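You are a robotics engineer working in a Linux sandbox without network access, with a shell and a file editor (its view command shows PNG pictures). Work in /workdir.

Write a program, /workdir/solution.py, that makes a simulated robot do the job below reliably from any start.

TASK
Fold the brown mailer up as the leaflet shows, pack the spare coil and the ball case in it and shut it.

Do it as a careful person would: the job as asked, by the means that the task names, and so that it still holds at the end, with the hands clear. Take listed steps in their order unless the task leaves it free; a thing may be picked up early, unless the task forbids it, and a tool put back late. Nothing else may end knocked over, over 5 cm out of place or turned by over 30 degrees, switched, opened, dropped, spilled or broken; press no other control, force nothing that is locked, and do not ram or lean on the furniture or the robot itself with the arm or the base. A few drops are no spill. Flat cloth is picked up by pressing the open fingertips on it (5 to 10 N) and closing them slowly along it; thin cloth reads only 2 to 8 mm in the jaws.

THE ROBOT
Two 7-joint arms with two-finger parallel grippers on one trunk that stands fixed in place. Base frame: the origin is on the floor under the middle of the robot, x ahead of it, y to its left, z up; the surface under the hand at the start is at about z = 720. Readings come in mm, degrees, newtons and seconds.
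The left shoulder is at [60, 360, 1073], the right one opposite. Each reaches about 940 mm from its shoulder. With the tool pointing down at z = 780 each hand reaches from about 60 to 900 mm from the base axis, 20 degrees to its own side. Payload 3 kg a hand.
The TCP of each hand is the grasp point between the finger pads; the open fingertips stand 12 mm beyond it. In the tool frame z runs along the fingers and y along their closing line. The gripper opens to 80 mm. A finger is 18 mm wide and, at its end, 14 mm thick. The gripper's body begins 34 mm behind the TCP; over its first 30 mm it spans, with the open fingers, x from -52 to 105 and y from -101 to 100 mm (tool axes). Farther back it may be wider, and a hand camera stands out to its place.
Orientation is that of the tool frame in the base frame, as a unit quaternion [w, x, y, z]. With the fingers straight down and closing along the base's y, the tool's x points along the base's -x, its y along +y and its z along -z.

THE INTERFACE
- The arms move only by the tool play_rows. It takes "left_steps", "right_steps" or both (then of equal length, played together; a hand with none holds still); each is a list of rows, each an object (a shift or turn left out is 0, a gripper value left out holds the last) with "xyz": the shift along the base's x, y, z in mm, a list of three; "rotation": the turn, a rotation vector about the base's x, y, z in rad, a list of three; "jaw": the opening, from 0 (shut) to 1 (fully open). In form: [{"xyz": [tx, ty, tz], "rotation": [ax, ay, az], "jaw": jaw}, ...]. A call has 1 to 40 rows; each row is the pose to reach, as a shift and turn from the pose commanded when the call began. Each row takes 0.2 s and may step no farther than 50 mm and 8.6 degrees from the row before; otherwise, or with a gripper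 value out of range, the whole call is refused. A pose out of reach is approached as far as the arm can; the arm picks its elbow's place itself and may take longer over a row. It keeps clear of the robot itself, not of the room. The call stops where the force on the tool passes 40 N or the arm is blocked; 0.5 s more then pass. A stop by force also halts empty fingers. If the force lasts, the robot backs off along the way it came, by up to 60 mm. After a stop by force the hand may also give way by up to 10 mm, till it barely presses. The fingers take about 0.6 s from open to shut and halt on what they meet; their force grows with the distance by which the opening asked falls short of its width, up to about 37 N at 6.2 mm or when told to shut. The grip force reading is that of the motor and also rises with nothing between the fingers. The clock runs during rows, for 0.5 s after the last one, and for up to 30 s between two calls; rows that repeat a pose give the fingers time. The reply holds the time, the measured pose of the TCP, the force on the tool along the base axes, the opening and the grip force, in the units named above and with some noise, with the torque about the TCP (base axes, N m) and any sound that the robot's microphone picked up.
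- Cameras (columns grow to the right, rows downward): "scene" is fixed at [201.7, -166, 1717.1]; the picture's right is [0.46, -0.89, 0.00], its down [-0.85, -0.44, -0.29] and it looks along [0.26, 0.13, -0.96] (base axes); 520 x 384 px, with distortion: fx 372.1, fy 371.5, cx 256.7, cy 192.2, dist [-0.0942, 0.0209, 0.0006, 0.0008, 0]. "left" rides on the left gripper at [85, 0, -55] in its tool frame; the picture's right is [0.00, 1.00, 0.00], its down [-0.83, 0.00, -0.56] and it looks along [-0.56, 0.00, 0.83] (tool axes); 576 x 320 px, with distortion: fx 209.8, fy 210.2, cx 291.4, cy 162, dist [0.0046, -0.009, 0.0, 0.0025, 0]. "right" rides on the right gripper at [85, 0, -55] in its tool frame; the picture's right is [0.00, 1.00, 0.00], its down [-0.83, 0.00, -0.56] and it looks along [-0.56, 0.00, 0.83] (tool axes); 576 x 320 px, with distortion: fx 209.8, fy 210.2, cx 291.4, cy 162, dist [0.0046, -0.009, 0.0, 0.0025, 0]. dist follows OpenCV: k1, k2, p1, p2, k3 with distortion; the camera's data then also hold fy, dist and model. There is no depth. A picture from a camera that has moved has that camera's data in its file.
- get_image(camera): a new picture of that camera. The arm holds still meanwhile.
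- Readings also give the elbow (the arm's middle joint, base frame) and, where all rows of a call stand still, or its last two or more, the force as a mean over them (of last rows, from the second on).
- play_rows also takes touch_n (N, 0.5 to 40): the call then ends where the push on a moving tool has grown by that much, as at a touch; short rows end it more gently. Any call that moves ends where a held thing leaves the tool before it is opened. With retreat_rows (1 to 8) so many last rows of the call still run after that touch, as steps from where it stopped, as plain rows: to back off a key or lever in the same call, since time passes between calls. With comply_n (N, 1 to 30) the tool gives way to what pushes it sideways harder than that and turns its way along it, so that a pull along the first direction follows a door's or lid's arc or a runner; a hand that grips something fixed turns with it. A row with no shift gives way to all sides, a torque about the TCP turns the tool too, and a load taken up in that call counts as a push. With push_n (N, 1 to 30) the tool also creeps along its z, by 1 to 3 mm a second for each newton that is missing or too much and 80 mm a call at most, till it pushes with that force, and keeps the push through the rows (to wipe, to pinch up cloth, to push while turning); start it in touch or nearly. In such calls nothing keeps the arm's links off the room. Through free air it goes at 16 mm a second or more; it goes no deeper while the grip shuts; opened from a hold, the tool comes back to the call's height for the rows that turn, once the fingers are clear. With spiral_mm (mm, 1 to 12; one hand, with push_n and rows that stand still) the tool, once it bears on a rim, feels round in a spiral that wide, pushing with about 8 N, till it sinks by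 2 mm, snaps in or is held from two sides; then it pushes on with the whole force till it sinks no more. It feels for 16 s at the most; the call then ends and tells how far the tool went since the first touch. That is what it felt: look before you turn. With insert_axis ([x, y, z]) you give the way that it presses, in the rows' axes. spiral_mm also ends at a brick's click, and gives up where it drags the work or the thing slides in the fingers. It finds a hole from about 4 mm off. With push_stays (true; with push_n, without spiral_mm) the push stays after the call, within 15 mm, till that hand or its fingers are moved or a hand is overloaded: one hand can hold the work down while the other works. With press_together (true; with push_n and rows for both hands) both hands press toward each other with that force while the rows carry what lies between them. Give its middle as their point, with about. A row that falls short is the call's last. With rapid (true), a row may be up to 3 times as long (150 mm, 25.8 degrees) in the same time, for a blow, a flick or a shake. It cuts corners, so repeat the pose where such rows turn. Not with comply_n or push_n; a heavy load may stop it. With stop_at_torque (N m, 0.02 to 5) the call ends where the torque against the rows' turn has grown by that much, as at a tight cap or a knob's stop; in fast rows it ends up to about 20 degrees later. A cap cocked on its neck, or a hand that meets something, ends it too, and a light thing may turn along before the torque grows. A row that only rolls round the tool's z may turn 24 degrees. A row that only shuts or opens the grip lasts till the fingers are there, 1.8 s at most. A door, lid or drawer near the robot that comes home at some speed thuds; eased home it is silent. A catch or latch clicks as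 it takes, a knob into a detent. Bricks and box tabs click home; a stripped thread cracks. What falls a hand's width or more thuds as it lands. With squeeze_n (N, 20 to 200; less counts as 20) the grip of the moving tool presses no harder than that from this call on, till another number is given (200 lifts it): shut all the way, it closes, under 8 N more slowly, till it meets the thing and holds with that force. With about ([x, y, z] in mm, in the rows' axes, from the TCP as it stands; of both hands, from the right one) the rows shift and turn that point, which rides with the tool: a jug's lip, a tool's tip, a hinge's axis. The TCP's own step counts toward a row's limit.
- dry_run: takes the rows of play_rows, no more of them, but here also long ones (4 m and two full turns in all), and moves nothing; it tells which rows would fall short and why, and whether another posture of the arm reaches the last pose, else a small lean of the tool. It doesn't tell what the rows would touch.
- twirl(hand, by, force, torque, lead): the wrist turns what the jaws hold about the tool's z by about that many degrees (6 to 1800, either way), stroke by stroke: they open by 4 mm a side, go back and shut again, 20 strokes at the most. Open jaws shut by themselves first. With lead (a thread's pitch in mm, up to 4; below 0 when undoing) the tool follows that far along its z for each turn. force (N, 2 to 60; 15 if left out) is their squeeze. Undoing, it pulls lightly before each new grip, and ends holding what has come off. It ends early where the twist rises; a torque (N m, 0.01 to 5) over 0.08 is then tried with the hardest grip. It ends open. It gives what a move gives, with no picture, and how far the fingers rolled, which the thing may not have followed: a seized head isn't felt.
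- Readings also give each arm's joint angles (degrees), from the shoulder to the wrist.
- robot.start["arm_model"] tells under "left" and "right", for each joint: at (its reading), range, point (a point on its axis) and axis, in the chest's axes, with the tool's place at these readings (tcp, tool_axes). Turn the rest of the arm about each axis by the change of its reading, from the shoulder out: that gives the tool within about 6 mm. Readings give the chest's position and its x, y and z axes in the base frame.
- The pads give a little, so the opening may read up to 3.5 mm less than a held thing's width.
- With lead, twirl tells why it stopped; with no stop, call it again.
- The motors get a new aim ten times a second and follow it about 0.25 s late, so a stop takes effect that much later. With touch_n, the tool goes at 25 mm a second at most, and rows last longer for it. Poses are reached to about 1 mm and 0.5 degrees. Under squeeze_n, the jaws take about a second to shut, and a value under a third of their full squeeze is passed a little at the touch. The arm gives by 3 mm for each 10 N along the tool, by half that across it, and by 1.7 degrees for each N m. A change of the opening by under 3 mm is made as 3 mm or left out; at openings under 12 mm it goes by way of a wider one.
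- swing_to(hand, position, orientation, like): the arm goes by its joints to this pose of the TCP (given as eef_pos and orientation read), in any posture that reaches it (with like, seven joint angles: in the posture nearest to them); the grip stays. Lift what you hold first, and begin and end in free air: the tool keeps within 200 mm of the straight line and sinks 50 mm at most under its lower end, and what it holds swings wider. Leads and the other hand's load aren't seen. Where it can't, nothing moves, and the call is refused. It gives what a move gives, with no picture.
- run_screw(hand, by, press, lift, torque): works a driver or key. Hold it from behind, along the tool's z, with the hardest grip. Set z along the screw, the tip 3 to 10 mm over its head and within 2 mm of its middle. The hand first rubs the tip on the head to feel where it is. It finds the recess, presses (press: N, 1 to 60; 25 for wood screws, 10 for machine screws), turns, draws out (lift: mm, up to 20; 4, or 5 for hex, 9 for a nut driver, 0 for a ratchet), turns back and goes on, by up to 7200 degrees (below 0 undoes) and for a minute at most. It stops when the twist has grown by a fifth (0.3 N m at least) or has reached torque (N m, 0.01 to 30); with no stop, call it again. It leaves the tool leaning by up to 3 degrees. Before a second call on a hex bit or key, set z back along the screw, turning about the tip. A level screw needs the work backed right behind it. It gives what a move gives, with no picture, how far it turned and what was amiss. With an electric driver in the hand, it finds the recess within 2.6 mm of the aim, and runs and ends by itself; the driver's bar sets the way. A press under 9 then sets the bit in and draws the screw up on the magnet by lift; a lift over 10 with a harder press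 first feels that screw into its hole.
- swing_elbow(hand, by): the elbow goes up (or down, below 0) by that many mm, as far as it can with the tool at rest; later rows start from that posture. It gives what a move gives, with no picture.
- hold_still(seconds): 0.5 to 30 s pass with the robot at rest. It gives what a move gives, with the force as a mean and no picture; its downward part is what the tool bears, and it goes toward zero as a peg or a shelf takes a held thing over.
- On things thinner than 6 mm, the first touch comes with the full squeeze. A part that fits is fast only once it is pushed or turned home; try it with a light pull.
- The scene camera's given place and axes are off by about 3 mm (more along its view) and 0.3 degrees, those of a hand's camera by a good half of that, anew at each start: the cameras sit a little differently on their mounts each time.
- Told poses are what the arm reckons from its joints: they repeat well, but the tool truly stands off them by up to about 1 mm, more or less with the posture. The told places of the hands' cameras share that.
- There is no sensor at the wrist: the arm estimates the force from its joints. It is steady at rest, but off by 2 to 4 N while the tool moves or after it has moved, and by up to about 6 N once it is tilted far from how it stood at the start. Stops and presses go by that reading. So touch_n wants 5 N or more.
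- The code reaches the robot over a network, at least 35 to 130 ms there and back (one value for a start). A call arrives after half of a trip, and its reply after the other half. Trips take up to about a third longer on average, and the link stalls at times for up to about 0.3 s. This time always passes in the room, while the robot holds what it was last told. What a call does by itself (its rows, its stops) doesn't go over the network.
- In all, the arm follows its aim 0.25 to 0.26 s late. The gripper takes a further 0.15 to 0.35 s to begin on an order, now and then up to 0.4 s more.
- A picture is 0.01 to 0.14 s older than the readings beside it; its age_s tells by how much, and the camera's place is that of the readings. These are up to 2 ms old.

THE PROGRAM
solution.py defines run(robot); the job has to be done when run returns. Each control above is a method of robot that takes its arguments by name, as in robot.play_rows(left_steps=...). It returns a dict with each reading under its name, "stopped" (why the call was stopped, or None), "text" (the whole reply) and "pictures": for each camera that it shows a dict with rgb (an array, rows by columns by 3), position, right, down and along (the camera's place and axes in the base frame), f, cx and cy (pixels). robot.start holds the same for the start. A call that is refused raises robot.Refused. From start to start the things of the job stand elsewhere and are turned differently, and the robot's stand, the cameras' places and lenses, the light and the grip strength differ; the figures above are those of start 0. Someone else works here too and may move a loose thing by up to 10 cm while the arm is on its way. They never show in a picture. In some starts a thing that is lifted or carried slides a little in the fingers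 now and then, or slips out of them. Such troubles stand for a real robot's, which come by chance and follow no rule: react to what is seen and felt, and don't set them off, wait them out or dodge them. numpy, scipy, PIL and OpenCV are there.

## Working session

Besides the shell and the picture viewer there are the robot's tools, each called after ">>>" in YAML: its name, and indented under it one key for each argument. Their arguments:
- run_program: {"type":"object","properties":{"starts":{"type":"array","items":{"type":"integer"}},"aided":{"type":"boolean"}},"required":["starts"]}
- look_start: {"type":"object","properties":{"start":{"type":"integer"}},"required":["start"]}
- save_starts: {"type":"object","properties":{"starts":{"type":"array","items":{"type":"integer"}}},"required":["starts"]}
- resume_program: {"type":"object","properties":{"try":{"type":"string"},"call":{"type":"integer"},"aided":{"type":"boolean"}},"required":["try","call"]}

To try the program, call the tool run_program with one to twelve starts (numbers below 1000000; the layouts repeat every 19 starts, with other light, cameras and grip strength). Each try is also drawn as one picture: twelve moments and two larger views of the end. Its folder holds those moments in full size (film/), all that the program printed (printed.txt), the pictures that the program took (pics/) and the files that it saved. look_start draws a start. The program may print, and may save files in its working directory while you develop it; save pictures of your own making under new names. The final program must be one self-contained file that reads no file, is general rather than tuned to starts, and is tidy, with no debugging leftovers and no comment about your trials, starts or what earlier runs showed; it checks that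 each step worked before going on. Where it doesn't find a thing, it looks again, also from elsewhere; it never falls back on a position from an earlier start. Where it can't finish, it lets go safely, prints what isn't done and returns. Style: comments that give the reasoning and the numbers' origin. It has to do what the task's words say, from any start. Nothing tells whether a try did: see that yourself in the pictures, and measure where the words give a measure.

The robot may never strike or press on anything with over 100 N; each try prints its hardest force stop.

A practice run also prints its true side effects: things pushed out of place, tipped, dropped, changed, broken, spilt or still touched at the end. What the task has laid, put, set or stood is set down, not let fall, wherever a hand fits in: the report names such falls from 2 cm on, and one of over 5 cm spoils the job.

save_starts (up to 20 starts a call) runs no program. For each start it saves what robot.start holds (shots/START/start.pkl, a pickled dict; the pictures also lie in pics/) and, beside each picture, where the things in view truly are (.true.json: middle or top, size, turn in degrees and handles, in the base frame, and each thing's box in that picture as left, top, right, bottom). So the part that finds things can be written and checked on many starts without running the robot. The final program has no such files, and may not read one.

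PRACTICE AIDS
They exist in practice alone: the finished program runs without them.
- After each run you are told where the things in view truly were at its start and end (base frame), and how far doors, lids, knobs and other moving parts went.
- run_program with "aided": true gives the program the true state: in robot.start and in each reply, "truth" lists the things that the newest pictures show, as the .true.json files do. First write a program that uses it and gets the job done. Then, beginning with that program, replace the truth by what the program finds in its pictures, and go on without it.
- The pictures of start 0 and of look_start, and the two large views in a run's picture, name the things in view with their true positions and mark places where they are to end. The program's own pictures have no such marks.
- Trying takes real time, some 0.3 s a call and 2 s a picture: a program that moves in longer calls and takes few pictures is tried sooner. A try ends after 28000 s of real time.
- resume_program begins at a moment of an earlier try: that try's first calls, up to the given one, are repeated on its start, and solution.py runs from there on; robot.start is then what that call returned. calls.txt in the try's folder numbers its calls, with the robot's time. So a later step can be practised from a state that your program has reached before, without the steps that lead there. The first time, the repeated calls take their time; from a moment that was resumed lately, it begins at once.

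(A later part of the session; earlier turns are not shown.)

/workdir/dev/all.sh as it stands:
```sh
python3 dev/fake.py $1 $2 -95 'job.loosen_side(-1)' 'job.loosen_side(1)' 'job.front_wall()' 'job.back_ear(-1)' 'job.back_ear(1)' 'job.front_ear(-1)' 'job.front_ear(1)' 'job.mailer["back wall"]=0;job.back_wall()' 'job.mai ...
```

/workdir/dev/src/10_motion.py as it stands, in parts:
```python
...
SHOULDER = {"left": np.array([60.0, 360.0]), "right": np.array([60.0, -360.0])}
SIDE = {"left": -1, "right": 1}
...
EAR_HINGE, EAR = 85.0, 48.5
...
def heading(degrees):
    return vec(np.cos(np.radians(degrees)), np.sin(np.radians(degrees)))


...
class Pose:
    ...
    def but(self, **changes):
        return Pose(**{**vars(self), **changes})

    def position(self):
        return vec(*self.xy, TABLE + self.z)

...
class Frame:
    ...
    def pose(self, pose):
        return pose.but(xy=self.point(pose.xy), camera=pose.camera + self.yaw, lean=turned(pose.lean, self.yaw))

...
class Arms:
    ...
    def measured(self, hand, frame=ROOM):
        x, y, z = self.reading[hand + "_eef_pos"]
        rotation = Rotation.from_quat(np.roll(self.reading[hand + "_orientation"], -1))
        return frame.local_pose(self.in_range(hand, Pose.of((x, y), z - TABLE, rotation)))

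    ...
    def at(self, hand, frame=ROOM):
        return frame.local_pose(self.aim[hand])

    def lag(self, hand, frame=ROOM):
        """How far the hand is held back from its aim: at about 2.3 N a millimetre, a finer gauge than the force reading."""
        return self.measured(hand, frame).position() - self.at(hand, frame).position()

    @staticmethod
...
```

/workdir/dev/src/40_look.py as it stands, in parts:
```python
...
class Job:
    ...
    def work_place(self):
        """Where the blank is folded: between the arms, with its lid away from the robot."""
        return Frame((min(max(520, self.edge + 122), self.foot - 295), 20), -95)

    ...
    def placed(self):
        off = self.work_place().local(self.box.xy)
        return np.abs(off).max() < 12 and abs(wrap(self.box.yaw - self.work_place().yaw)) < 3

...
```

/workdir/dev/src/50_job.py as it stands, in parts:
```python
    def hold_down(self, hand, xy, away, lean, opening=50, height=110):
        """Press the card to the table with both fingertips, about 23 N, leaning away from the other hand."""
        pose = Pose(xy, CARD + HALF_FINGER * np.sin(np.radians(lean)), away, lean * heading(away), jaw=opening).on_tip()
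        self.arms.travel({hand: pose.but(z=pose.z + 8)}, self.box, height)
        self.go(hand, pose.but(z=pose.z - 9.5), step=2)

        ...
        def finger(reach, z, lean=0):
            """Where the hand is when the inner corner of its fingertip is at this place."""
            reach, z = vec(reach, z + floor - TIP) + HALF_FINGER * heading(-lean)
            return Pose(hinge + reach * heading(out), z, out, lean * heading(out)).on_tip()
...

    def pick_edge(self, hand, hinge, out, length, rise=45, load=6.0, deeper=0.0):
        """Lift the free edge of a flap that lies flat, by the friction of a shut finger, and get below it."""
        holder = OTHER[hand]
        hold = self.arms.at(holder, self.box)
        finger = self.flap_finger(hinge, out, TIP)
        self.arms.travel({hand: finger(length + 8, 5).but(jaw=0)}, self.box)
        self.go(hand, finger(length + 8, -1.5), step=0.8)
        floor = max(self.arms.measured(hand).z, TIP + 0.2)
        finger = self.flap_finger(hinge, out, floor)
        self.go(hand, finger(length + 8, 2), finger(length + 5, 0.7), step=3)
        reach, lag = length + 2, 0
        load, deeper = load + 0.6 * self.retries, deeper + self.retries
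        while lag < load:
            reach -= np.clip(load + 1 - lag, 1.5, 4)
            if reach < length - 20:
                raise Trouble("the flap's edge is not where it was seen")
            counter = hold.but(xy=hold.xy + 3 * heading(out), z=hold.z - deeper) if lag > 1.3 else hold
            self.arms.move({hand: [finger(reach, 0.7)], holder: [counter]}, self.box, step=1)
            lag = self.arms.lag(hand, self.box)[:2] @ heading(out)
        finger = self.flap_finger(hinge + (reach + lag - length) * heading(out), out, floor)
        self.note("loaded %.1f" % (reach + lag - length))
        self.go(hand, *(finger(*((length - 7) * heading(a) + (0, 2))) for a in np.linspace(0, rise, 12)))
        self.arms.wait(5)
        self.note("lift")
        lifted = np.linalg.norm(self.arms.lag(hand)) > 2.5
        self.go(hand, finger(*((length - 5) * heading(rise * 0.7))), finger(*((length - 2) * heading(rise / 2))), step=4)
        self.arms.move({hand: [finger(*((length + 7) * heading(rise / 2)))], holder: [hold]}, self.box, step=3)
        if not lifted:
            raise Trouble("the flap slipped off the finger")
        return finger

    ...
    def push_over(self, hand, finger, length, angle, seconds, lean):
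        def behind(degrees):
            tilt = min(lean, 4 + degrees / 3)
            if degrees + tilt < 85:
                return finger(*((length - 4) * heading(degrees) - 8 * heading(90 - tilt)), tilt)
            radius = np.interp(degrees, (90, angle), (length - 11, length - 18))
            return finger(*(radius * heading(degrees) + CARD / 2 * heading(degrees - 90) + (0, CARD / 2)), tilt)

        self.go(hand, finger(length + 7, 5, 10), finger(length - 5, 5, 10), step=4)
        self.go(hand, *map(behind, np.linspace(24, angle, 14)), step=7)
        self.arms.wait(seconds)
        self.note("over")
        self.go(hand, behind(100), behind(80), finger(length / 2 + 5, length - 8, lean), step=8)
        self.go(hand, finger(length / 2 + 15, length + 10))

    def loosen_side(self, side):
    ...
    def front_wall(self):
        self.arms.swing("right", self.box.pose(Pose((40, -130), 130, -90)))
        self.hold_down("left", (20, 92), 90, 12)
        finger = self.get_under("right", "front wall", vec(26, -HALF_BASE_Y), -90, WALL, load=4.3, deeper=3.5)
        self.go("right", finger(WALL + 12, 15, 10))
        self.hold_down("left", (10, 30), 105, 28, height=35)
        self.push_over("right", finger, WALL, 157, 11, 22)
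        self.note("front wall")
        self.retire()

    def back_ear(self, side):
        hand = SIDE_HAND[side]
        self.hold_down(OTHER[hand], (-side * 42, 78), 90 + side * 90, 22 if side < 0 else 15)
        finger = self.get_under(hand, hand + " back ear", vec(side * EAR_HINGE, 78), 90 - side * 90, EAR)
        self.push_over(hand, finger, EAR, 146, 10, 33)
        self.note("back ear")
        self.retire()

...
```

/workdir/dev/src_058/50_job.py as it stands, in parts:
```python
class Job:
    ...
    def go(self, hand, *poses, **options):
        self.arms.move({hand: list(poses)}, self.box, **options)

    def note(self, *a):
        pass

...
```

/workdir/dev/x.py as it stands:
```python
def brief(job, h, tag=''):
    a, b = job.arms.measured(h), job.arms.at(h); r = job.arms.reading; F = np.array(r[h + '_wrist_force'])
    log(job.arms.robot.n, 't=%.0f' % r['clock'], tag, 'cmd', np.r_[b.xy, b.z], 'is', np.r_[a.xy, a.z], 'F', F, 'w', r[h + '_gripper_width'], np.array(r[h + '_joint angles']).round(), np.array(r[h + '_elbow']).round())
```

```bash
cd /workdir && python3 - <<'E'
import re
p='dev/src/50_job.py'; s=open(p).read()
s=s.replace('''        self.go(hand, behind(100), behind(80), finger(length / 2 + 5, length - 8, lean), step=8)
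        self.go(hand, finger(length / 2 + 15, length + 10))
''','''        self.go(hand, behind(100), behind(80), finger(length / 2 + 5, length - 8, 15), step=8)
        self.go(hand, finger(length / 2 + 15, length + 10))
''')
s=s.replace('''self.push_over(hand, finger, EAR, 146, 10, 33)''','''self.push_over(hand, finger, EAR, 146, 10, LEAN)''')
s=s.replace('''90 + side * 90, 22 if side < 0 else 15)''','''90 + side * 90, HL)''')
open(p,'w').write(s)
E
for L in 18 22 26 30; do for H in 15 22 28; do echo "lean $L hold $H"; python3 dev/fake.py 390,577 20 -93 "globals().update(LEAN=$L,HL=$H);job.back_ear(1)" "job.back_ear(-1)" | grep -v base | cut -c23-; done; done
```

```text
lean 18 hold 15
 gap(14,hub/hub,16) lim(29,rq4,7) elb(-356,5) wall-394 leaf(121,palm,6) q3 32 dev0 t53
 gap(6,hub/hub,35) lim(29,lq4,26) elb(-356,24) wall-394 leaf(121,palm,27) q3 34 dev0 t53
 gap(2,hub/hub,16) lim(46,rq4,7) elb(-345,5) wall-384 leaf(121,palm,6) q3 19 dev0 t53
 gap(4,hub/hub,35) lim(46,rq4,24) elb(-345,24) wall-384 leaf(121,palm,27) q3 20 dev0 t53
lean 18 hold 22
 gap(33,hub/l7,12) lim(29,rq4,7) elb(-356,5) wall-394 leaf(120,palm,6) q3 32 dev0 t53
 gap(10,hub/hub,35) lim(29,lq4,26) elb(-356,24) wall-394 leaf(121,palm,27) q3 34 dev0 t53
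 gap(16,hub/hub,16) lim(46,rq4,7) elb(-345,5) wall-384 leaf(120,palm,6) q3 19 dev0 t53
 gap(10,hub/hub,35) lim(46,rq4,24) elb(-345,24) wall-384 leaf(121,palm,27) q3 20 dev0 t53
lean 18 hold 28
 gap(53,hub/l7,12) lim(29,rq4,7) elb(-356,5) wall-394 leaf(118,palm,6) q3 32 dev0 t53
 gap(52,l7/hub,31) lim(29,lq4,26) elb(-356,24) wall-394 leaf(121,palm,27) q3 34 dev0 t53
 gap(34,hub/hub,16) lim(46,rq4,7) elb(-345,5) wall-384 leaf(118,palm,6) q3 19 dev0 t53
 gap(20,hub/hub,35) lim(46,rq4,24) elb(-345,24) wall-384 leaf(121,palm,27) q3 20 dev0 t53
lean 22 hold 15
 gap(22,hub/hub,16) lim(29,rq4,7) elb(-360,16) wall-394 leaf(121,palm,6) q3 37 dev0 t53
 gap(15,hub/hub,35) lim(29,lq4,26) elb(-356,24) wall-394 leaf(121,palm,27) q3 39 dev0 t53
 gap(10,hub/hub,16) lim(46,rq4,7) elb(-345,5) wall-384 leaf(121,palm,6) q3 24 dev0 t53
 gap(11,hub/hub,31) lim(46,rq4,24) elb(-345,24) wall-384 leaf(121,palm,27) q3 24 dev0 t53
lean 22 hold 22
 gap(33,hub/l7,12) lim(29,rq4,7) elb(-360,16) wall-394 leaf(120,palm,6) q3 37 dev0 t53
 gap(16,hub/hub,35) lim(29,lq4,26) elb(-356,24) wall-394 leaf(121,palm,27) q3 39 dev0 t53
 gap(23,hub/hub,16) lim(46,rq4,7) elb(-345,5) wall-384 leaf(120,palm,6) q3 24 dev0 t53
 gap(18,hub/hub,31) lim(46,rq4,24) elb(-345,24) wall-384 leaf(121,palm,27) q3 24 dev0 t53
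lean 22 hold 28
 gap(53,hub/l7,12) lim(29,rq4,7) elb(-360,16) wall-394 leaf(118,palm,6) q3 37 dev0 t53
 gap(52,l7/hub,31) lim(29,lq4,26) elb(-356,24) wall-394 leaf(121,palm,27) q3 39 dev0 t53
 gap(40,hub/hub,16) lim(46,rq4,7) elb(-345,5) wall-384 leaf(118,palm,6) q3 24 dev0 t53
 gap(29,hub/hub,35) lim(46,rq4,24) elb(-345,24) wall-384 leaf(121,palm,27) q3 24 dev0 t53
lean 26 hold 15
 gap(27,hub/hub,12) lim(27,rq6,16) elb(-384,16) wall-414 leaf(121,palm,6) q3 41 dev0 t53
 gap(21,hub/hub,31) lim(29,lq4,26) elb(-356,24) wall-394 leaf(121,palm,27) q3 44 dev0 t53
 gap(14,hub/hub,12) lim(46,rq4,7) elb(-347,16) wall-392 leaf(121,palm,6) q3 28 dev0 t53
 gap(11,hub/hub,31) lim(46,rq4,24) elb(-345,24) wall-384 leaf(121,palm,27) q3 27 dev0 t53
lean 26 hold 22
 gap(33,hub/l7,12) lim(27,rq6,16) elb(-384,16) wall-414 leaf(120,palm,6) q3 41 dev0 t53
 gap(23,hub/hub,35) lim(29,lq4,26) elb(-356,24) wall-394 leaf(121,palm,27) q3 44 dev0 t53
 gap(28,hub/hub,12) lim(46,rq4,7) elb(-347,16) wall-392 leaf(120,palm,6) q3 28 dev0 t53
 gap(18,hub/hub,31) lim(46,rq4,24) elb(-345,24) wall-384 leaf(121,palm,27) q3 27 dev0 t53
lean 26 hold 28
 gap(53,hub/l7,12) lim(27,rq6,16) elb(-384,16) wall-414 leaf(118,palm,6) q3 41 dev0 t53
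 gap(52,l7/hub,31) lim(29,lq4,26) elb(-356,24) wall-394 leaf(121,palm,27) q3 44 dev0 t53
 gap(46,hub/hub,12) lim(46,rq4,7) elb(-347,16) wall-392 leaf(118,palm,6) q3 28 dev0 t53
 gap(30,hub/hub,31) lim(46,rq4,24) elb(-345,24) wall-384 leaf(121,palm,27) q3 27 dev0 t53
lean 30 hold 15
 gap(27,hub/hub,12) lim(25,rq6,16) elb(-406,16) wall-440 leaf(121,palm,6) q3 45 dev0 t53
 gap(21,hub/hub,31) lim(29,lq4,26) elb(-356,24) wall-394 leaf(121,palm,27) q3 47 dev0 t53
 gap(14,hub/hub,12) lim(46,rq2,16) elb(-362,16) wall-411 leaf(121,palm,6) q3 32 dev0 t53
 gap(11,hub/hub,31) lim(46,lq2,35) elb(-345,24) wall-384 leaf(121,palm,27) q3 31 dev0 t53
lean 30 hold 22
 gap(33,hub/l7,12) lim(25,rq6,16) elb(-406,16) wall-440 leaf(120,palm,6) q3 45 dev0 t53
 gap(27,hub/hub,31) lim(29,lq4,26) elb(-356,24) wall-394 leaf(121,palm,27) q3 47 dev0 t53
 gap(28,hub/hub,12) lim(46,rq2,16) elb(-362,16) wall-411 leaf(120,palm,6) q3 32 dev0 t53
 gap(18,hub/hub,31) lim(46,lq2,35) elb(-345,24) wall-384 leaf(121,palm,27) q3 31 dev0 t53
lean 30 hold 28
 gap(53,hub/l7,12) lim(25,rq6,16) elb(-406,16) wall-440 leaf(118,palm,6) q3 45 dev0 t53
 gap(52,l7/hub,31) lim(29,lq4,26) elb(-356,24) wall-394 leaf(121,palm,27) q3 47 dev0 t53
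 gap(46,hub/hub,12) lim(46,rq2,16) elb(-362,16) wall-411 leaf(118,palm,6) q3 32 dev0 t53
 gap(30,hub/hub,31) lim(46,lq2,35) elb(-345,24) wall-384 leaf(121,palm,27) q3 31 dev0 t53
```

```bash
cd /workdir && cat dev/model.py; for H in 15 18 22 25; do echo hold $H;  python3 dev/fake.py 390,577 20 -93 "@lbe=87 fw=90 lfe=-22 rfe=-22 liw=28 riw=28" "globals().update(LEAN=24,HL=$H);job.back_ear(1)" | grep -v base; done
```

```text
import numpy as np
from scipy.spatial.transform import Rotation as Rot
def hinge(T,p,axis,deg):
    R=Rot.from_rotvec(np.array(axis,float)*deg,degrees=True).as_matrix(); M=np.eye(4); M[:3,:3]=R; p=np.array([*p,1.4]); M[:3,3]=p-R@p; return T@M
def panels(a):
    g=lambda k:a.get(k,0); I=np.eye(4); P={}
    def add(n,T,pts): P[n]=(T,np.array(pts,float))
    def rect(x0,x1,y0,y1): return [(x0,y0),(x1,y0),(x1,y1),(x0,y1)]
    add('base',I,rect(-88.3,88.3,-52.4,52.4))
    F=hinge(I,(0,-52.4),(-1,0,0),g('fw')); add('fw',F,rect(-85,85,-113.4,-52.4))
    B=hinge(I,(0,52.4),(1,0,0),g('bw')); add('bw',B,rect(-85,85,52.4,113.4))
    L=hinge(B,(0,113.4),(1,0,0),g('l')); add('l',L,rect(-77,77,113.4,215))
    add('tf',hinge(L,(0,215),(1,0,0),g('tf')),[(-73,215),(73,215),(73,250),(55,269),(-55,269),(-73,250)])
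    for s,c in ((-1,'l'),(1,'r')):
        ax=(0,-s,0)
        for t,T,n in ((-1,F,'fe'),(1,B,'be')):
            add(c+n,hinge(T,(s*85,0),ax,g(c+n)),[(s*x,t*y) for x,y in ((85,55),(131.5,55),(131.5,95),(113,110),(85,110))])
        add(c+'lw',hinge(L,(s*77,0),ax,g(c+'lw')),[(s*(77+x),113.4+y) for x,y in ((0,3),(15,6),(23,10),(38,25),(48,42),(53,60),(53,77),(0,97))])
        O=hinge(I,(s*88.3,0),ax,g(c+'ow')); add(c+'ow',O,rect(s*88.3,s*149.4,-52.4,52.4))
        W=hinge(O,(s*149.4,0),ax,g(c+'wt')); add(c+'wt',W,rect(s*149.4,s*156,-52.4,52.4))
        add(c+'iw',hinge(W,(s*156,0),ax,g(c+'iw')),rect(s*156,s*214,-48.5,48.5))
    return P
def cloud(a,step=4):
    import cv2
    out={}
    for n,(T,p) in panels(a).items():
        lo,hi=p.min(0),p.max(0); G=np.stack(np.meshgrid(np.arange(lo[0],hi[0],step),np.arange(lo[1],hi[1],step)),-1).reshape(-1,2)
        G=[q for q in G if cv2.pointPolygonTest(p.astype('f4'),tuple(map(float,q)),False)>=0]
        for u,v in zip(p,np.roll(p,1,0)): G+=list(np.linspace(u,v,int(np.linalg.norm(u-v)/2)+2))
        G=np.array(G); out[n]=(np.c_[G,np.full(len(G),1.4),np.ones(len(G))]@T.T)[:,:3]
    return out
def boxes(w):
    h=w/2
    return {'palm':((-22,22),(-100,100),(-50,-34)),'body':((-31,31),(-101,101),(-100,-50)),'dark':((-54,-20),(-15,15),(-87,-42)),'cam':((20,109),(-22,22),(-86,-48)),
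            'wrist':((-50,50),(-50,50),(-200,-100)),'f1':((-9,9),(h,h+14),(-5,12)),'f2':((-9,9),(-h-14,-h),(-5,12)),'u1':((-10,10),(h+4,h+26),(-34,-5)),'u2':((-10,10),(-h-26,-h-4),(-34,-5))}
def gaps(p,R,w,C):
    """p,R: tool in mailer frame (z from table)"""
    out={}
    for b,B in boxes(w).items():
        B=np.array(B,float); c,e=B.mean(1),(B[:,1]-B[:,0])/2
        corners=np.array(np.meshgrid(*B)).reshape(3,-1).T@R.T+p
        if b[0] not in 'f': out[b,'table']=corners[:,2].min()-2.8
        for n,P in C.items():
            d=np.abs((P-p)@R-c)-e; out[b,n]=(np.linalg.norm(np.maximum(d,0),axis=1)+np.minimum(d.max(1),0)).min()-1.4
    return out
hold 15
globals().update(LEAN= gap(26,hub/hub,16) lim(29,rq4,7) elb(-375,16) wall-403 leaf(121,palm,6) q3 39 dev0 t53
     l:cam/lbe (-4, 6, 9)
     l:body/lbe (-2, 6, 9)
globals().update(LEAN= gap(14,hub/hub,12) lim(46,rq4,7) elb(-345,5) wall-384 leaf(121,palm,6) q3 26 dev0 t53
     l:cam/lbe (-4, 6, 9)
     l:body/lbe (-2, 6, 9)
hold 18
globals().update(LEAN= gap(31,hub/hub,16) lim(29,rq4,7) elb(-375,16) wall-403 leaf(121,palm,6) q3 39 dev0 t53
     l:cam/lbe (-5, 6, 9)
     l:body/lbe (-3, 6, 9)
     l:palm/lbe (4, 6, 8)
globals().update(LEAN= gap(18,hub/hub,16) lim(46,rq4,7) elb(-345,5) wall-384 leaf(121,palm,6) q3 26 dev0 t53
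     l:cam/lbe (-5, 6, 9)
     l:body/lbe (-3, 6, 9)
     l:palm/lbe (4, 6, 8)
hold 22
globals().update(LEAN= gap(33,hub/l7,12) lim(29,rq4,7) elb(-375,16) wall-403 leaf(120,palm,6) q3 39 dev0 t53
     l:cam/lbe (-4, 6, 8)
     l:body/lbe (-4, 6, 9)
     l:palm/lbe (0, 6, 8)
globals().update(LEAN= gap(26,hub/hub,16) lim(46,rq4,7) elb(-345,5) wall-384 leaf(120,palm,6) q3 26 dev0 t53
     l:cam/lbe (-4, 6, 8)
     l:body/lbe (-4, 6, 9)
     l:palm/lbe (0, 6, 8)
hold 25
globals().update(LEAN= gap(40,hub/l7,12) lim(29,rq4,7) elb(-375,16) wall-403 leaf(119,palm,6) q3 39 dev0 t53
     l:body/lbe (-5, 6, 9)
     l:cam/lbe (-3, 6, 7)
     l:palm/lbe (-2, 6, 7)
     l:cam/table (3, 6, 9)
globals().update(LEAN= gap(34,hub/hub,16) lim(46,rq4,7) elb(-345,5) wall-384 leaf(119,palm,6) q3 26 dev0 t53
     l:body/lbe (-5, 6, 9)
     l:cam/lbe (-3, 6, 7)
     l:palm/lbe (-2, 6, 7)
     l:cam/table (3, 6, 9)
```

```bash
cd /workdir && python3 - <<'E'
p='dev/src/50_job.py'; s=open(p).read()
s=s.replace('146, 10, LEAN)','146, 10, 24)').replace('90 + side * 90, HL)','90 + side * 90, 21)')
s=s.replace('self.hold_down("left", (20, 92), 90, 12)','self.hold_down("left", (HX, HY), AW, HL)')
open(p,'w').write(s)
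E
for c in "20,92,90,12" "20,92,90,20" "20,88,105,12" "20,88,105,20" "20,85,120,12" "20,85,120,20" "20,85,135,20" "20,92,75,12"; do echo "$c"; python3 dev/fake.py 390,480,520,577,590 20 -93 "HX,HY,AW,HL=$c;globals().update(locals());job.front_wall()" | grep -v base | cut -c23-; done
```

```text
20,92,90,12
 gap(11,cam/cam,20) lim(18,rq4,8) elb(-356,5) wall-394 leaf(89,cam,7) q3 45 dev200 t64
 gap(6,plate/l7,13) lim(27,rq4,8) elb(-356,5) wall-393 leaf(89,cam,7) q3 38 dev200 t64
 gap(0,plate/l7,13) lim(31,rq6,20) elb(-356,5) wall-393 leaf(89,cam,7) q3 34 dev200 t64
 gap(-10,plate/l7,13) lim(34,lq2,7) elb(-345,5) wall-384 leaf(89,cam,7) q3 29 dev200 t64
 gap(-13,plate/l7,13) lim(31,lq2,7) elb(-342,5) wall-381 leaf(89,cam,7) q3 28 dev200 t64
20,92,90,20
 gap(11,cam/cam,20) lim(18,rq4,8) elb(-356,5) wall-394 leaf(75,cam,7) q3 45 dev200 t64
 gap(11,cam/cam,20) lim(27,rq4,8) elb(-356,5) wall-393 leaf(75,cam,7) q3 38 dev200 t64
 gap(11,cam/cam,20) lim(31,rq6,20) elb(-356,5) wall-393 leaf(75,cam,7) q3 34 dev200 t64
 gap(6,plate/l7,13) lim(26,lq2,7) elb(-345,5) wall-384 leaf(75,cam,7) q3 29 dev200 t64
 gap(-1,plate/l7,13) lim(20,lq2,7) elb(-342,5) wall-381 leaf(75,cam,7) q3 28 dev200 t64
20,88,105,12
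 gap(7,hub/l7,13) lim(18,rq4,8) elb(-356,5) wall-394 leaf(94,cam,7) q3 45 dev200 t63
 gap(4,plate/l7,13) lim(27,rq4,8) elb(-356,5) wall-393 leaf(94,cam,7) q3 38 dev200 t63
 gap(-1,plate/l7,13) lim(31,rq6,20) elb(-356,5) wall-393 leaf(94,cam,7) q3 34 dev200 t63
 gap(-10,plate/l7,13) lim(34,rq6,20) elb(-345,5) wall-384 leaf(94,cam,7) q3 29 dev200 t63
 gap(-12,plate/l7,13) lim(33,lq2,7) elb(-342,5) wall-381 leaf(94,cam,7) q3 28 dev200 t63
20,88,105,20
 gap(11,cam/cam,20) lim(18,rq4,8) elb(-356,5) wall-394 leaf(80,cam,7) q3 45 dev200 t63
 gap(11,cam/cam,20) lim(27,rq4,8) elb(-356,5) wall-393 leaf(80,cam,7) q3 38 dev200 t63
 gap(11,cam/cam,20) lim(31,rq6,20) elb(-356,5) wall-393 leaf(80,cam,7) q3 34 dev200 t63
 gap(11,cam/cam,20) lim(30,lq2,7) elb(-345,5) wall-384 leaf(80,cam,7) q3 29 dev200 t63
 gap(9,plate/l7,13) lim(27,lq2,7) elb(-342,5) wall-381 leaf(80,cam,7) q3 28 dev200 t63
20,85,120,12
 gap(1,hub/l7,13) lim(18,rq4,8) elb(-356,5) wall-394 leaf(103,cam,7) q3 45 dev200 t63
 gap(0,plate/l7,13) lim(27,rq4,8) elb(-356,5) wall-393 leaf(103,cam,7) q3 38 dev200 t63
 gap(-5,plate/l7,13) lim(31,rq6,20) elb(-356,5) wall-393 leaf(103,cam,7) q3 34 dev200 t63
 gap(-11,plate/l7,13) lim(34,rq6,20) elb(-345,5) wall-384 leaf(103,cam,7) q3 29 dev200 t63
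 gap(-13,plate/l7,13) lim(34,lq2,18) elb(-342,5) wall-381 leaf(103,cam,7) q3 28 dev200 t63
20,85,120,20
 gap(11,cam/cam,20) lim(18,rq4,8) elb(-356,5) wall-394 leaf(90,cam,7) q3 45 dev200 t63
 gap(11,cam/cam,20) lim(27,rq4,8) elb(-356,5) wall-393 leaf(90,cam,7) q3 38 dev200 t63
 gap(11,cam/cam,20) lim(31,rq6,20) elb(-356,5) wall-393 leaf(90,cam,7) q3 34 dev200 t63
 gap(11,cam/cam,20) lim(34,lq2,7) elb(-345,5) wall-384 leaf(90,cam,7) q3 29 dev200 t63
 gap(11,cam/cam,20) lim(31,lq2,7) elb(-342,5) wall-381 leaf(90,cam,7) q3 28 dev200 t63
20,85,135,20
 gap(11,cam/cam,20) lim(18,rq4,8) elb(-356,5) wall-394 leaf(103,cam,7) q3 45 dev200 t63
 gap(11,cam/cam,20) lim(27,rq4,8) elb(-356,5) wall-393 leaf(103,cam,7) q3 38 dev200 t63
 gap(11,cam/cam,20) lim(31,rq6,20) elb(-356,5) wall-393 leaf(103,cam,7) q3 34 dev200 t63
 gap(11,cam/cam,20) lim(34,rq6,20) elb(-345,5) wall-384 leaf(103,cam,7) q3 29 dev200 t63
 gap(11,cam/cam,20) lim(34,rq6,20) elb(-342,5) wall-381 leaf(103,cam,7) q3 28 dev200 t63
20,92,75,12
 gap(9,hub/l7,13) lim(18,rq4,8) elb(-356,5) wall-394 leaf(92,cam,7) q3 45 dev200 t65
 gap(3,plate/l7,13) lim(27,rq4,8) elb(-356,5) wall-393 leaf(92,cam,7) q3 38 dev200 t65
 gap(-4,plate/l7,13) lim(31,rq6,20) elb(-356,5) wall-393 leaf(92,cam,7) q3 34 dev200 t65
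 gap(-15,plate/l7,13) lim(33,lq2,7) elb(-345,5) wall-384 leaf(92,cam,7) q3 29 dev200 t65
 gap(-19,plate/l7,13) lim(30,lq2,7) elb(-342,5) wall-381 leaf(92,cam,7) q3 28 dev200 t65
```

```bash
cd /workdir && python3 - <<'E'
def sub(p,*pairs):
    s=open(p).read()
    for a,b in pairs:
        assert s.count(a)==1,(p,a,s.count(a)); s=s.replace(a,b)
    open(p,'w').write(s)
sub('dev/src/10_motion.py',('''        """How far the hand is held back from its aim: at about 2.3 N a millimetre, a finer gauge than the force reading."""
        return self.measured(hand, frame).position() - self.at(hand, frame).position()
''','''        """How far the hand is held back from its aim, which is a finer gauge than the force reading."""
        return self.measured(hand, frame).position() - self.at(hand, frame).position()

    def give(self, hand):
        """Millimetres of lag for each newton. The joints are the springs, so it grows with the reach."""
        return np.linalg.norm(self.aim[hand].xy - SHOULDER[hand]) / 1250
'''))
sub('dev/src/50_job.py',
('self.hold_down("left", (HX, HY), AW, HL)','self.hold_down("left", (20, 88), 105, 22)'),
('self.go(hand, pose.but(z=pose.z - 9.5), step=2)','self.go(hand, pose.but(z=pose.z - 22 * self.arms.give(hand)), step=2)'),
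('rise=45, load=6.0, deeper=0.0):','rise=45, load=15.5, deeper=0.0):'),
('''        reach, lag = length + 2, 0
        load, deeper = load + 0.6 * self.retries, deeper + self.retries
''','''        reach, lag, give = length + 2, 0, self.arms.give(hand)
        load, deeper = (load + 1.5 * self.retries) * give, (deeper + 2 * self.retries) * self.arms.give(holder)
'''),
('''            reach -= np.clip(load + 1 - lag, 1.5, 4)''','''            reach -= np.clip(load + 0.8 - lag, 1.2, 4)'''),
('''(length - 7) * heading(a) + (0, 2)''','''(length - 1 - 16 * give) * heading(a) + (0, 2)'''),
('''self.arms.lag(hand)) > 2.5''','''self.arms.lag(hand)) > 6 * give'''),
('load=4.3, deeper=3.5','load=12, deeper=7'),
('''        self.note("front wall")
''','''        self.mailer.update({hand + " front ear": -22 for hand in SIDE})
        self.note("front wall")
'''))
sub('dev/src/40_look.py',('self.work_place().yaw)) < 3','self.work_place().yaw)) < 4.5'))
E
for yaw in -90.5 -99.5; do sed "s/-95/$yaw/" dev/all.sh > /tmp/a.sh; sh /tmp/a.sh 385,585 20 | awk '{print}' | cut -c1-100 | sed -E 's/,[0-9]+\)/)/g' ; done
```

```text
base x 385
loosen_side(-1)        gap(84,hub/hub) lim(8,lq4) elb(-353) wall-391 leaf(188,palm) q3 18 t
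loosen_side(1)         gap(76,hub/hub) lim(10,rq4) elb(-354) wall-391 leaf(188,palm) q3 
front_wall()           gap(11,cam/cam) lim(16,rq4) elb(-353) wall-391 leaf(77,cam) q3 44
back_ear(-1)           gap(24,hub/hub) lim(27,lq4) elb(-353) wall-391 leaf(124,palm) q3 
back_ear(1)            gap(31,hub/l7) lim(29,rq4) elb(-374) wall-403 leaf(123,palm) q3 4
front_ear(-1)          gap(24,palm/hub) lim(8,lq4) elb(-353) wall-391 leaf(169,palm) q3
front_ear(1)           gap(39,hub/palm) lim(13,rq4) elb(-353) wall-391 leaf(167,palm,111
mailer["back wall"]=0; gap(103,cam/fing) lim(12,lq6) elb(-353) wall-391 leaf(18,palm,135
mailer["back wall"]=90 gap(107,hub/cam) lim(17,lq4) elb(-292) wall-316 leaf(18,palm)
raise_side(-1)         gap(12,l7/cam) lim(20,lq4) elb(-290) wall-305 leaf(195,fing) 
roll_side(-1)          gap(14,hub/palm) lim(18,lq4) elb(-290) wall-305 leaf(181,fing,162
hold_lid("left")       gap(183,hub/hub) lim(18,rq4) elb(-353) wall-391 leaf(186,palm,186
raise_side(1)          gap(13,palm/l7) lim(21,rq4) elb(-353) wall-391 leaf(186,palm)
roll_side(1)           gap(43,palm/hub) lim(18,rq4) elb(-370) wall-406 leaf(182,fing,200
hold_lid("right",30,19 gap(166,hub/hub) lim(17,lq4) elb(-353) wall-391 leaf(186,palm,215
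wing(-1)               gap(35,palm/palm) lim(15,lq4) elb(-278) wall-292 leaf(155,palm,22
hold_lid("left",30,198 gap(168,hub/hub) lim(18,rq4) elb(-353) wall-391 leaf(190,palm,242
wing(1)                gap(35,palm/palm) lim(16,rq4) elb(-360) wall-472 leaf(159,palm,24
hold_lid(None)         gap(178,hub/hub) lim(17,lq4) elb(-353) wall-391 leaf(190,palm,251
bend_flap("left")      gap(60,l7/hub) lim(17,lq4) elb(-353) wall-391 leaf(197,palm) 
shut("left")           gap(98,hub/cam) lim(17,lq4) elb(-353) wall-391 leaf(118,palm)
base x 585
loosen_side(-1)        gap(67,hub/hub) lim(43,lq4) elb(-341) wall-381 leaf(187,palm) q3 10 
loosen_side(1)         gap(65,hub/hub) lim(44,rq4) elb(-341) wall-381 leaf(186,palm) q3 
front_wall()           gap(11,cam/cam) lim(27,lq2) elb(-341) wall-381 leaf(76,cam) q3 28
back_ear(-1)           gap(18,hub/hub) lim(45,rq2) elb(-341) wall-381 leaf(122,palm) q3 
back_ear(1)            gap(20,hub/hub) lim(47,lq2) elb(-341) wall-381 leaf(121,palm) q3 
front_ear(-1)          gap(58,palm/hub) lim(33,lq7) elb(-341) wall-381 leaf(167,palm) 
front_ear(1)           gap(55,hub/palm) lim(37,rq7) elb(-341) wall-381 leaf(165,palm,111
mailer["back wall"]=0; gap(103,cam/fing) lim(13,rq4) elb(-341) wall-381 leaf(76,cam)
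mailer["back wall"]=90 gap(112,hub/cam) lim(32,lq4) elb(-320) wall-369 leaf(111,palm,139
raise_side(-1)         gap(12,l7/cam) lim(33,lq4) elb(-320) wall-349 leaf(288,fing) 
roll_side(-1)          gap(35,hub/palm) lim(32,lq4) elb(-320) wall-349 leaf(274,fing,162
hold_lid("left")       gap(205,hub/hub) lim(33,rq4) elb(-352) wall-390 leaf(279,palm,186
raise_side(1)          gap(13,palm/l7) lim(34,rq4) elb(-352) wall-390 leaf(279,palm)
roll_side(1)           gap(48,fing/palm) lim(33,rq4) elb(-352) wall-390 leaf(275,fing,20
hold_lid("right",30,19 gap(190,hub/hub) lim(32,lq4) elb(-352) wall-390 leaf(279,palm,215
wing(-1)               gap(35,palm/palm) lim(30,lq4) elb(-277) wall-300 leaf(248,palm,22
hold_lid("left",30,198 gap(192,hub/hub) lim(33,rq4) elb(-352) wall-390 leaf(283,palm,242
wing(1)                gap(35,palm/palm) lim(30,rq5) elb(-353) wall-472 leaf(252,palm,24
hold_lid(None)         gap(203,hub/hub) lim(32,lq4) elb(-352) wall-390 leaf(283,palm,251
bend_flap("left")      gap(62,hub/hub) lim(31,lq4) elb(-352) wall-390 leaf(290,palm)
shut("left")           gap(100,hub/cam) lim(32,lq4) elb(-352) wall-390 leaf(211,palm,270
base x 385
loosen_side(-1)        gap(89,hub/hub) lim(14,lq4) elb(-365) wall-404 leaf(160,palm) q3 17 
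loosen_side(1)         gap(95,hub/hub) lim(5,rq4) elb(-366) wall-404 leaf(182,palm) q3 2
front_wall()           gap(11,cam/cam) lim(19,rq4) elb(-365) wall-404 leaf(78,cam) q3 45
back_ear(-1)           gap(0,hub/hub) lim(27,rq4) elb(-365) wall-404 leaf(109,palm) q3 4
back_ear(1)            gap(35,hub/l7) lim(23,rq6) elb(-369) wall-404 leaf(116,palm) q3 3
front_ear(-1)          gap(30,palm/hub) lim(10,lq4) elb(-365) wall-404 leaf(191,palm) q
front_ear(1)           gap(33,hub/palm) lim(12,rq4) elb(-365) wall-404 leaf(148,palm,111
mailer["back wall"]=0; gap(103,cam/fing) lim(9,lq6) elb(-365) wall-404 leaf(32,palm)
mailer["back wall"]=90 gap(107,hub/cam) lim(23,lq4) elb(-288) wall-313 leaf(32,palm)
raise_side(-1)         gap(12,l7/cam) lim(25,lq4) elb(-286) wall-297 leaf(166,palm) 
roll_side(-1)          gap(5,hub/palm) lim(23,lq4) elb(-286) wall-297 leaf(170,fing)
hold_lid("left")       gap(169,hub/hub) lim(12,rq4) elb(-364) wall-402 leaf(176,palm,186
raise_side(1)          gap(13,palm/l7) lim(16,rq4) elb(-364) wall-402 leaf(176,palm)
roll_side(1)           gap(48,fing/palm) lim(15,rq4) elb(-451) wall-494 leaf(176,palm,19
hold_lid("right",30,19 gap(152,hub/hub) lim(23,lq4) elb(-364) wall-402 leaf(176,palm,215
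wing(-1)               gap(35,palm/palm) lim(22,lq4) elb(-274) wall-285 leaf(119,palm,22
hold_lid("left",30,198 gap(154,hub/hub) lim(12,rq4) elb(-364) wall-402 leaf(182,palm,242
wing(1)                gap(35,palm/palm) lim(0,rq5) elb(-379) wall-464 leaf(182,palm,243
hold_lid(None)         gap(196,hub/hub) lim(23,lq4) elb(-364) wall-402 leaf(182,palm,251
bend_flap("left")      gap(66,l7/l7) lim(20,lq4) elb(-364) wall-402 leaf(201,palm) q
shut("left")           gap(89,hub/cam) lim(23,lq4) elb(-364) wall-402 leaf(120,palm)
base x 585
loosen_side(-1)        gap(71,hub/hub) lim(43,rq4) elb(-349) wall-387 leaf(160,palm) q3 9 t
loosen_side(1)         gap(71,hub/hub) lim(38,rq4) elb(-349) wall-387 leaf(181,palm) q3 
front_wall()           gap(-2,plate/l7) lim(23,lq2) elb(-349) wall-387 leaf(77,cam) q3 2
back_ear(-1)           gap(11,hub/hub) lim(43,rq4) elb(-349) wall-387 leaf(109,palm) q3 
back_ear(1)            gap(31,hub/hub) lim(43,rq4) elb(-349) wall-388 leaf(114,palm) q3 
front_ear(-1)          gap(69,palm/hub) lim(23,lq7) elb(-349) wall-387 leaf(189,palm) 
front_ear(1)           gap(48,hub/palm) lim(39,rq4) elb(-349) wall-387 leaf(146,palm,111
mailer["back wall"]=0; gap(103,cam/fing) lim(12,lq2) elb(-349) wall-387 leaf(72,cam)
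mailer["back wall"]=90 gap(115,hub/cam) lim(39,lq4) elb(-302) wall-347 leaf(125,palm,139
raise_side(-1)         gap(12,l7/cam) lim(40,lq4) elb(-292) wall-314 leaf(259,palm) 
roll_side(-1)          gap(20,hub/palm) lim(40,lq4) elb(-292) wall-314 leaf(263,fing,162
hold_lid("left")       gap(186,hub/hub) lim(27,rq4) elb(-361) wall-398 leaf(270,palm,186
raise_side(1)          gap(13,palm/l7) lim(28,rq4) elb(-361) wall-398 leaf(270,palm)
roll_side(1)           gap(48,fing/palm) lim(27,rq4) elb(-363) wall-399 leaf(270,palm,19
hold_lid("right",30,19 gap(172,hub/hub) lim(35,rq4) elb(-361) wall-398 leaf(270,palm,215
wing(-1)               gap(35,palm/palm) lim(38,lq4) elb(-270) wall-289 leaf(212,palm,22
hold_lid("left",30,198 gap(173,hub/hub) lim(27,rq4) elb(-361) wall-398 leaf(276,palm,242
wing(1)                gap(35,palm/palm) lim(15,rq5) elb(-364) wall-464 leaf(276,palm,24
hold_lid(None)         gap(205,hub/cam) lim(39,lq4) elb(-361) wall-398 leaf(276,palm,251
bend_flap("left")      gap(66,hub/palm) lim(33,lq4) elb(-361) wall-398 leaf(294,palm,260
shut("left")           gap(89,hub/cam) lim(32,lq6) elb(-361) wall-398 leaf(213,palm)
```

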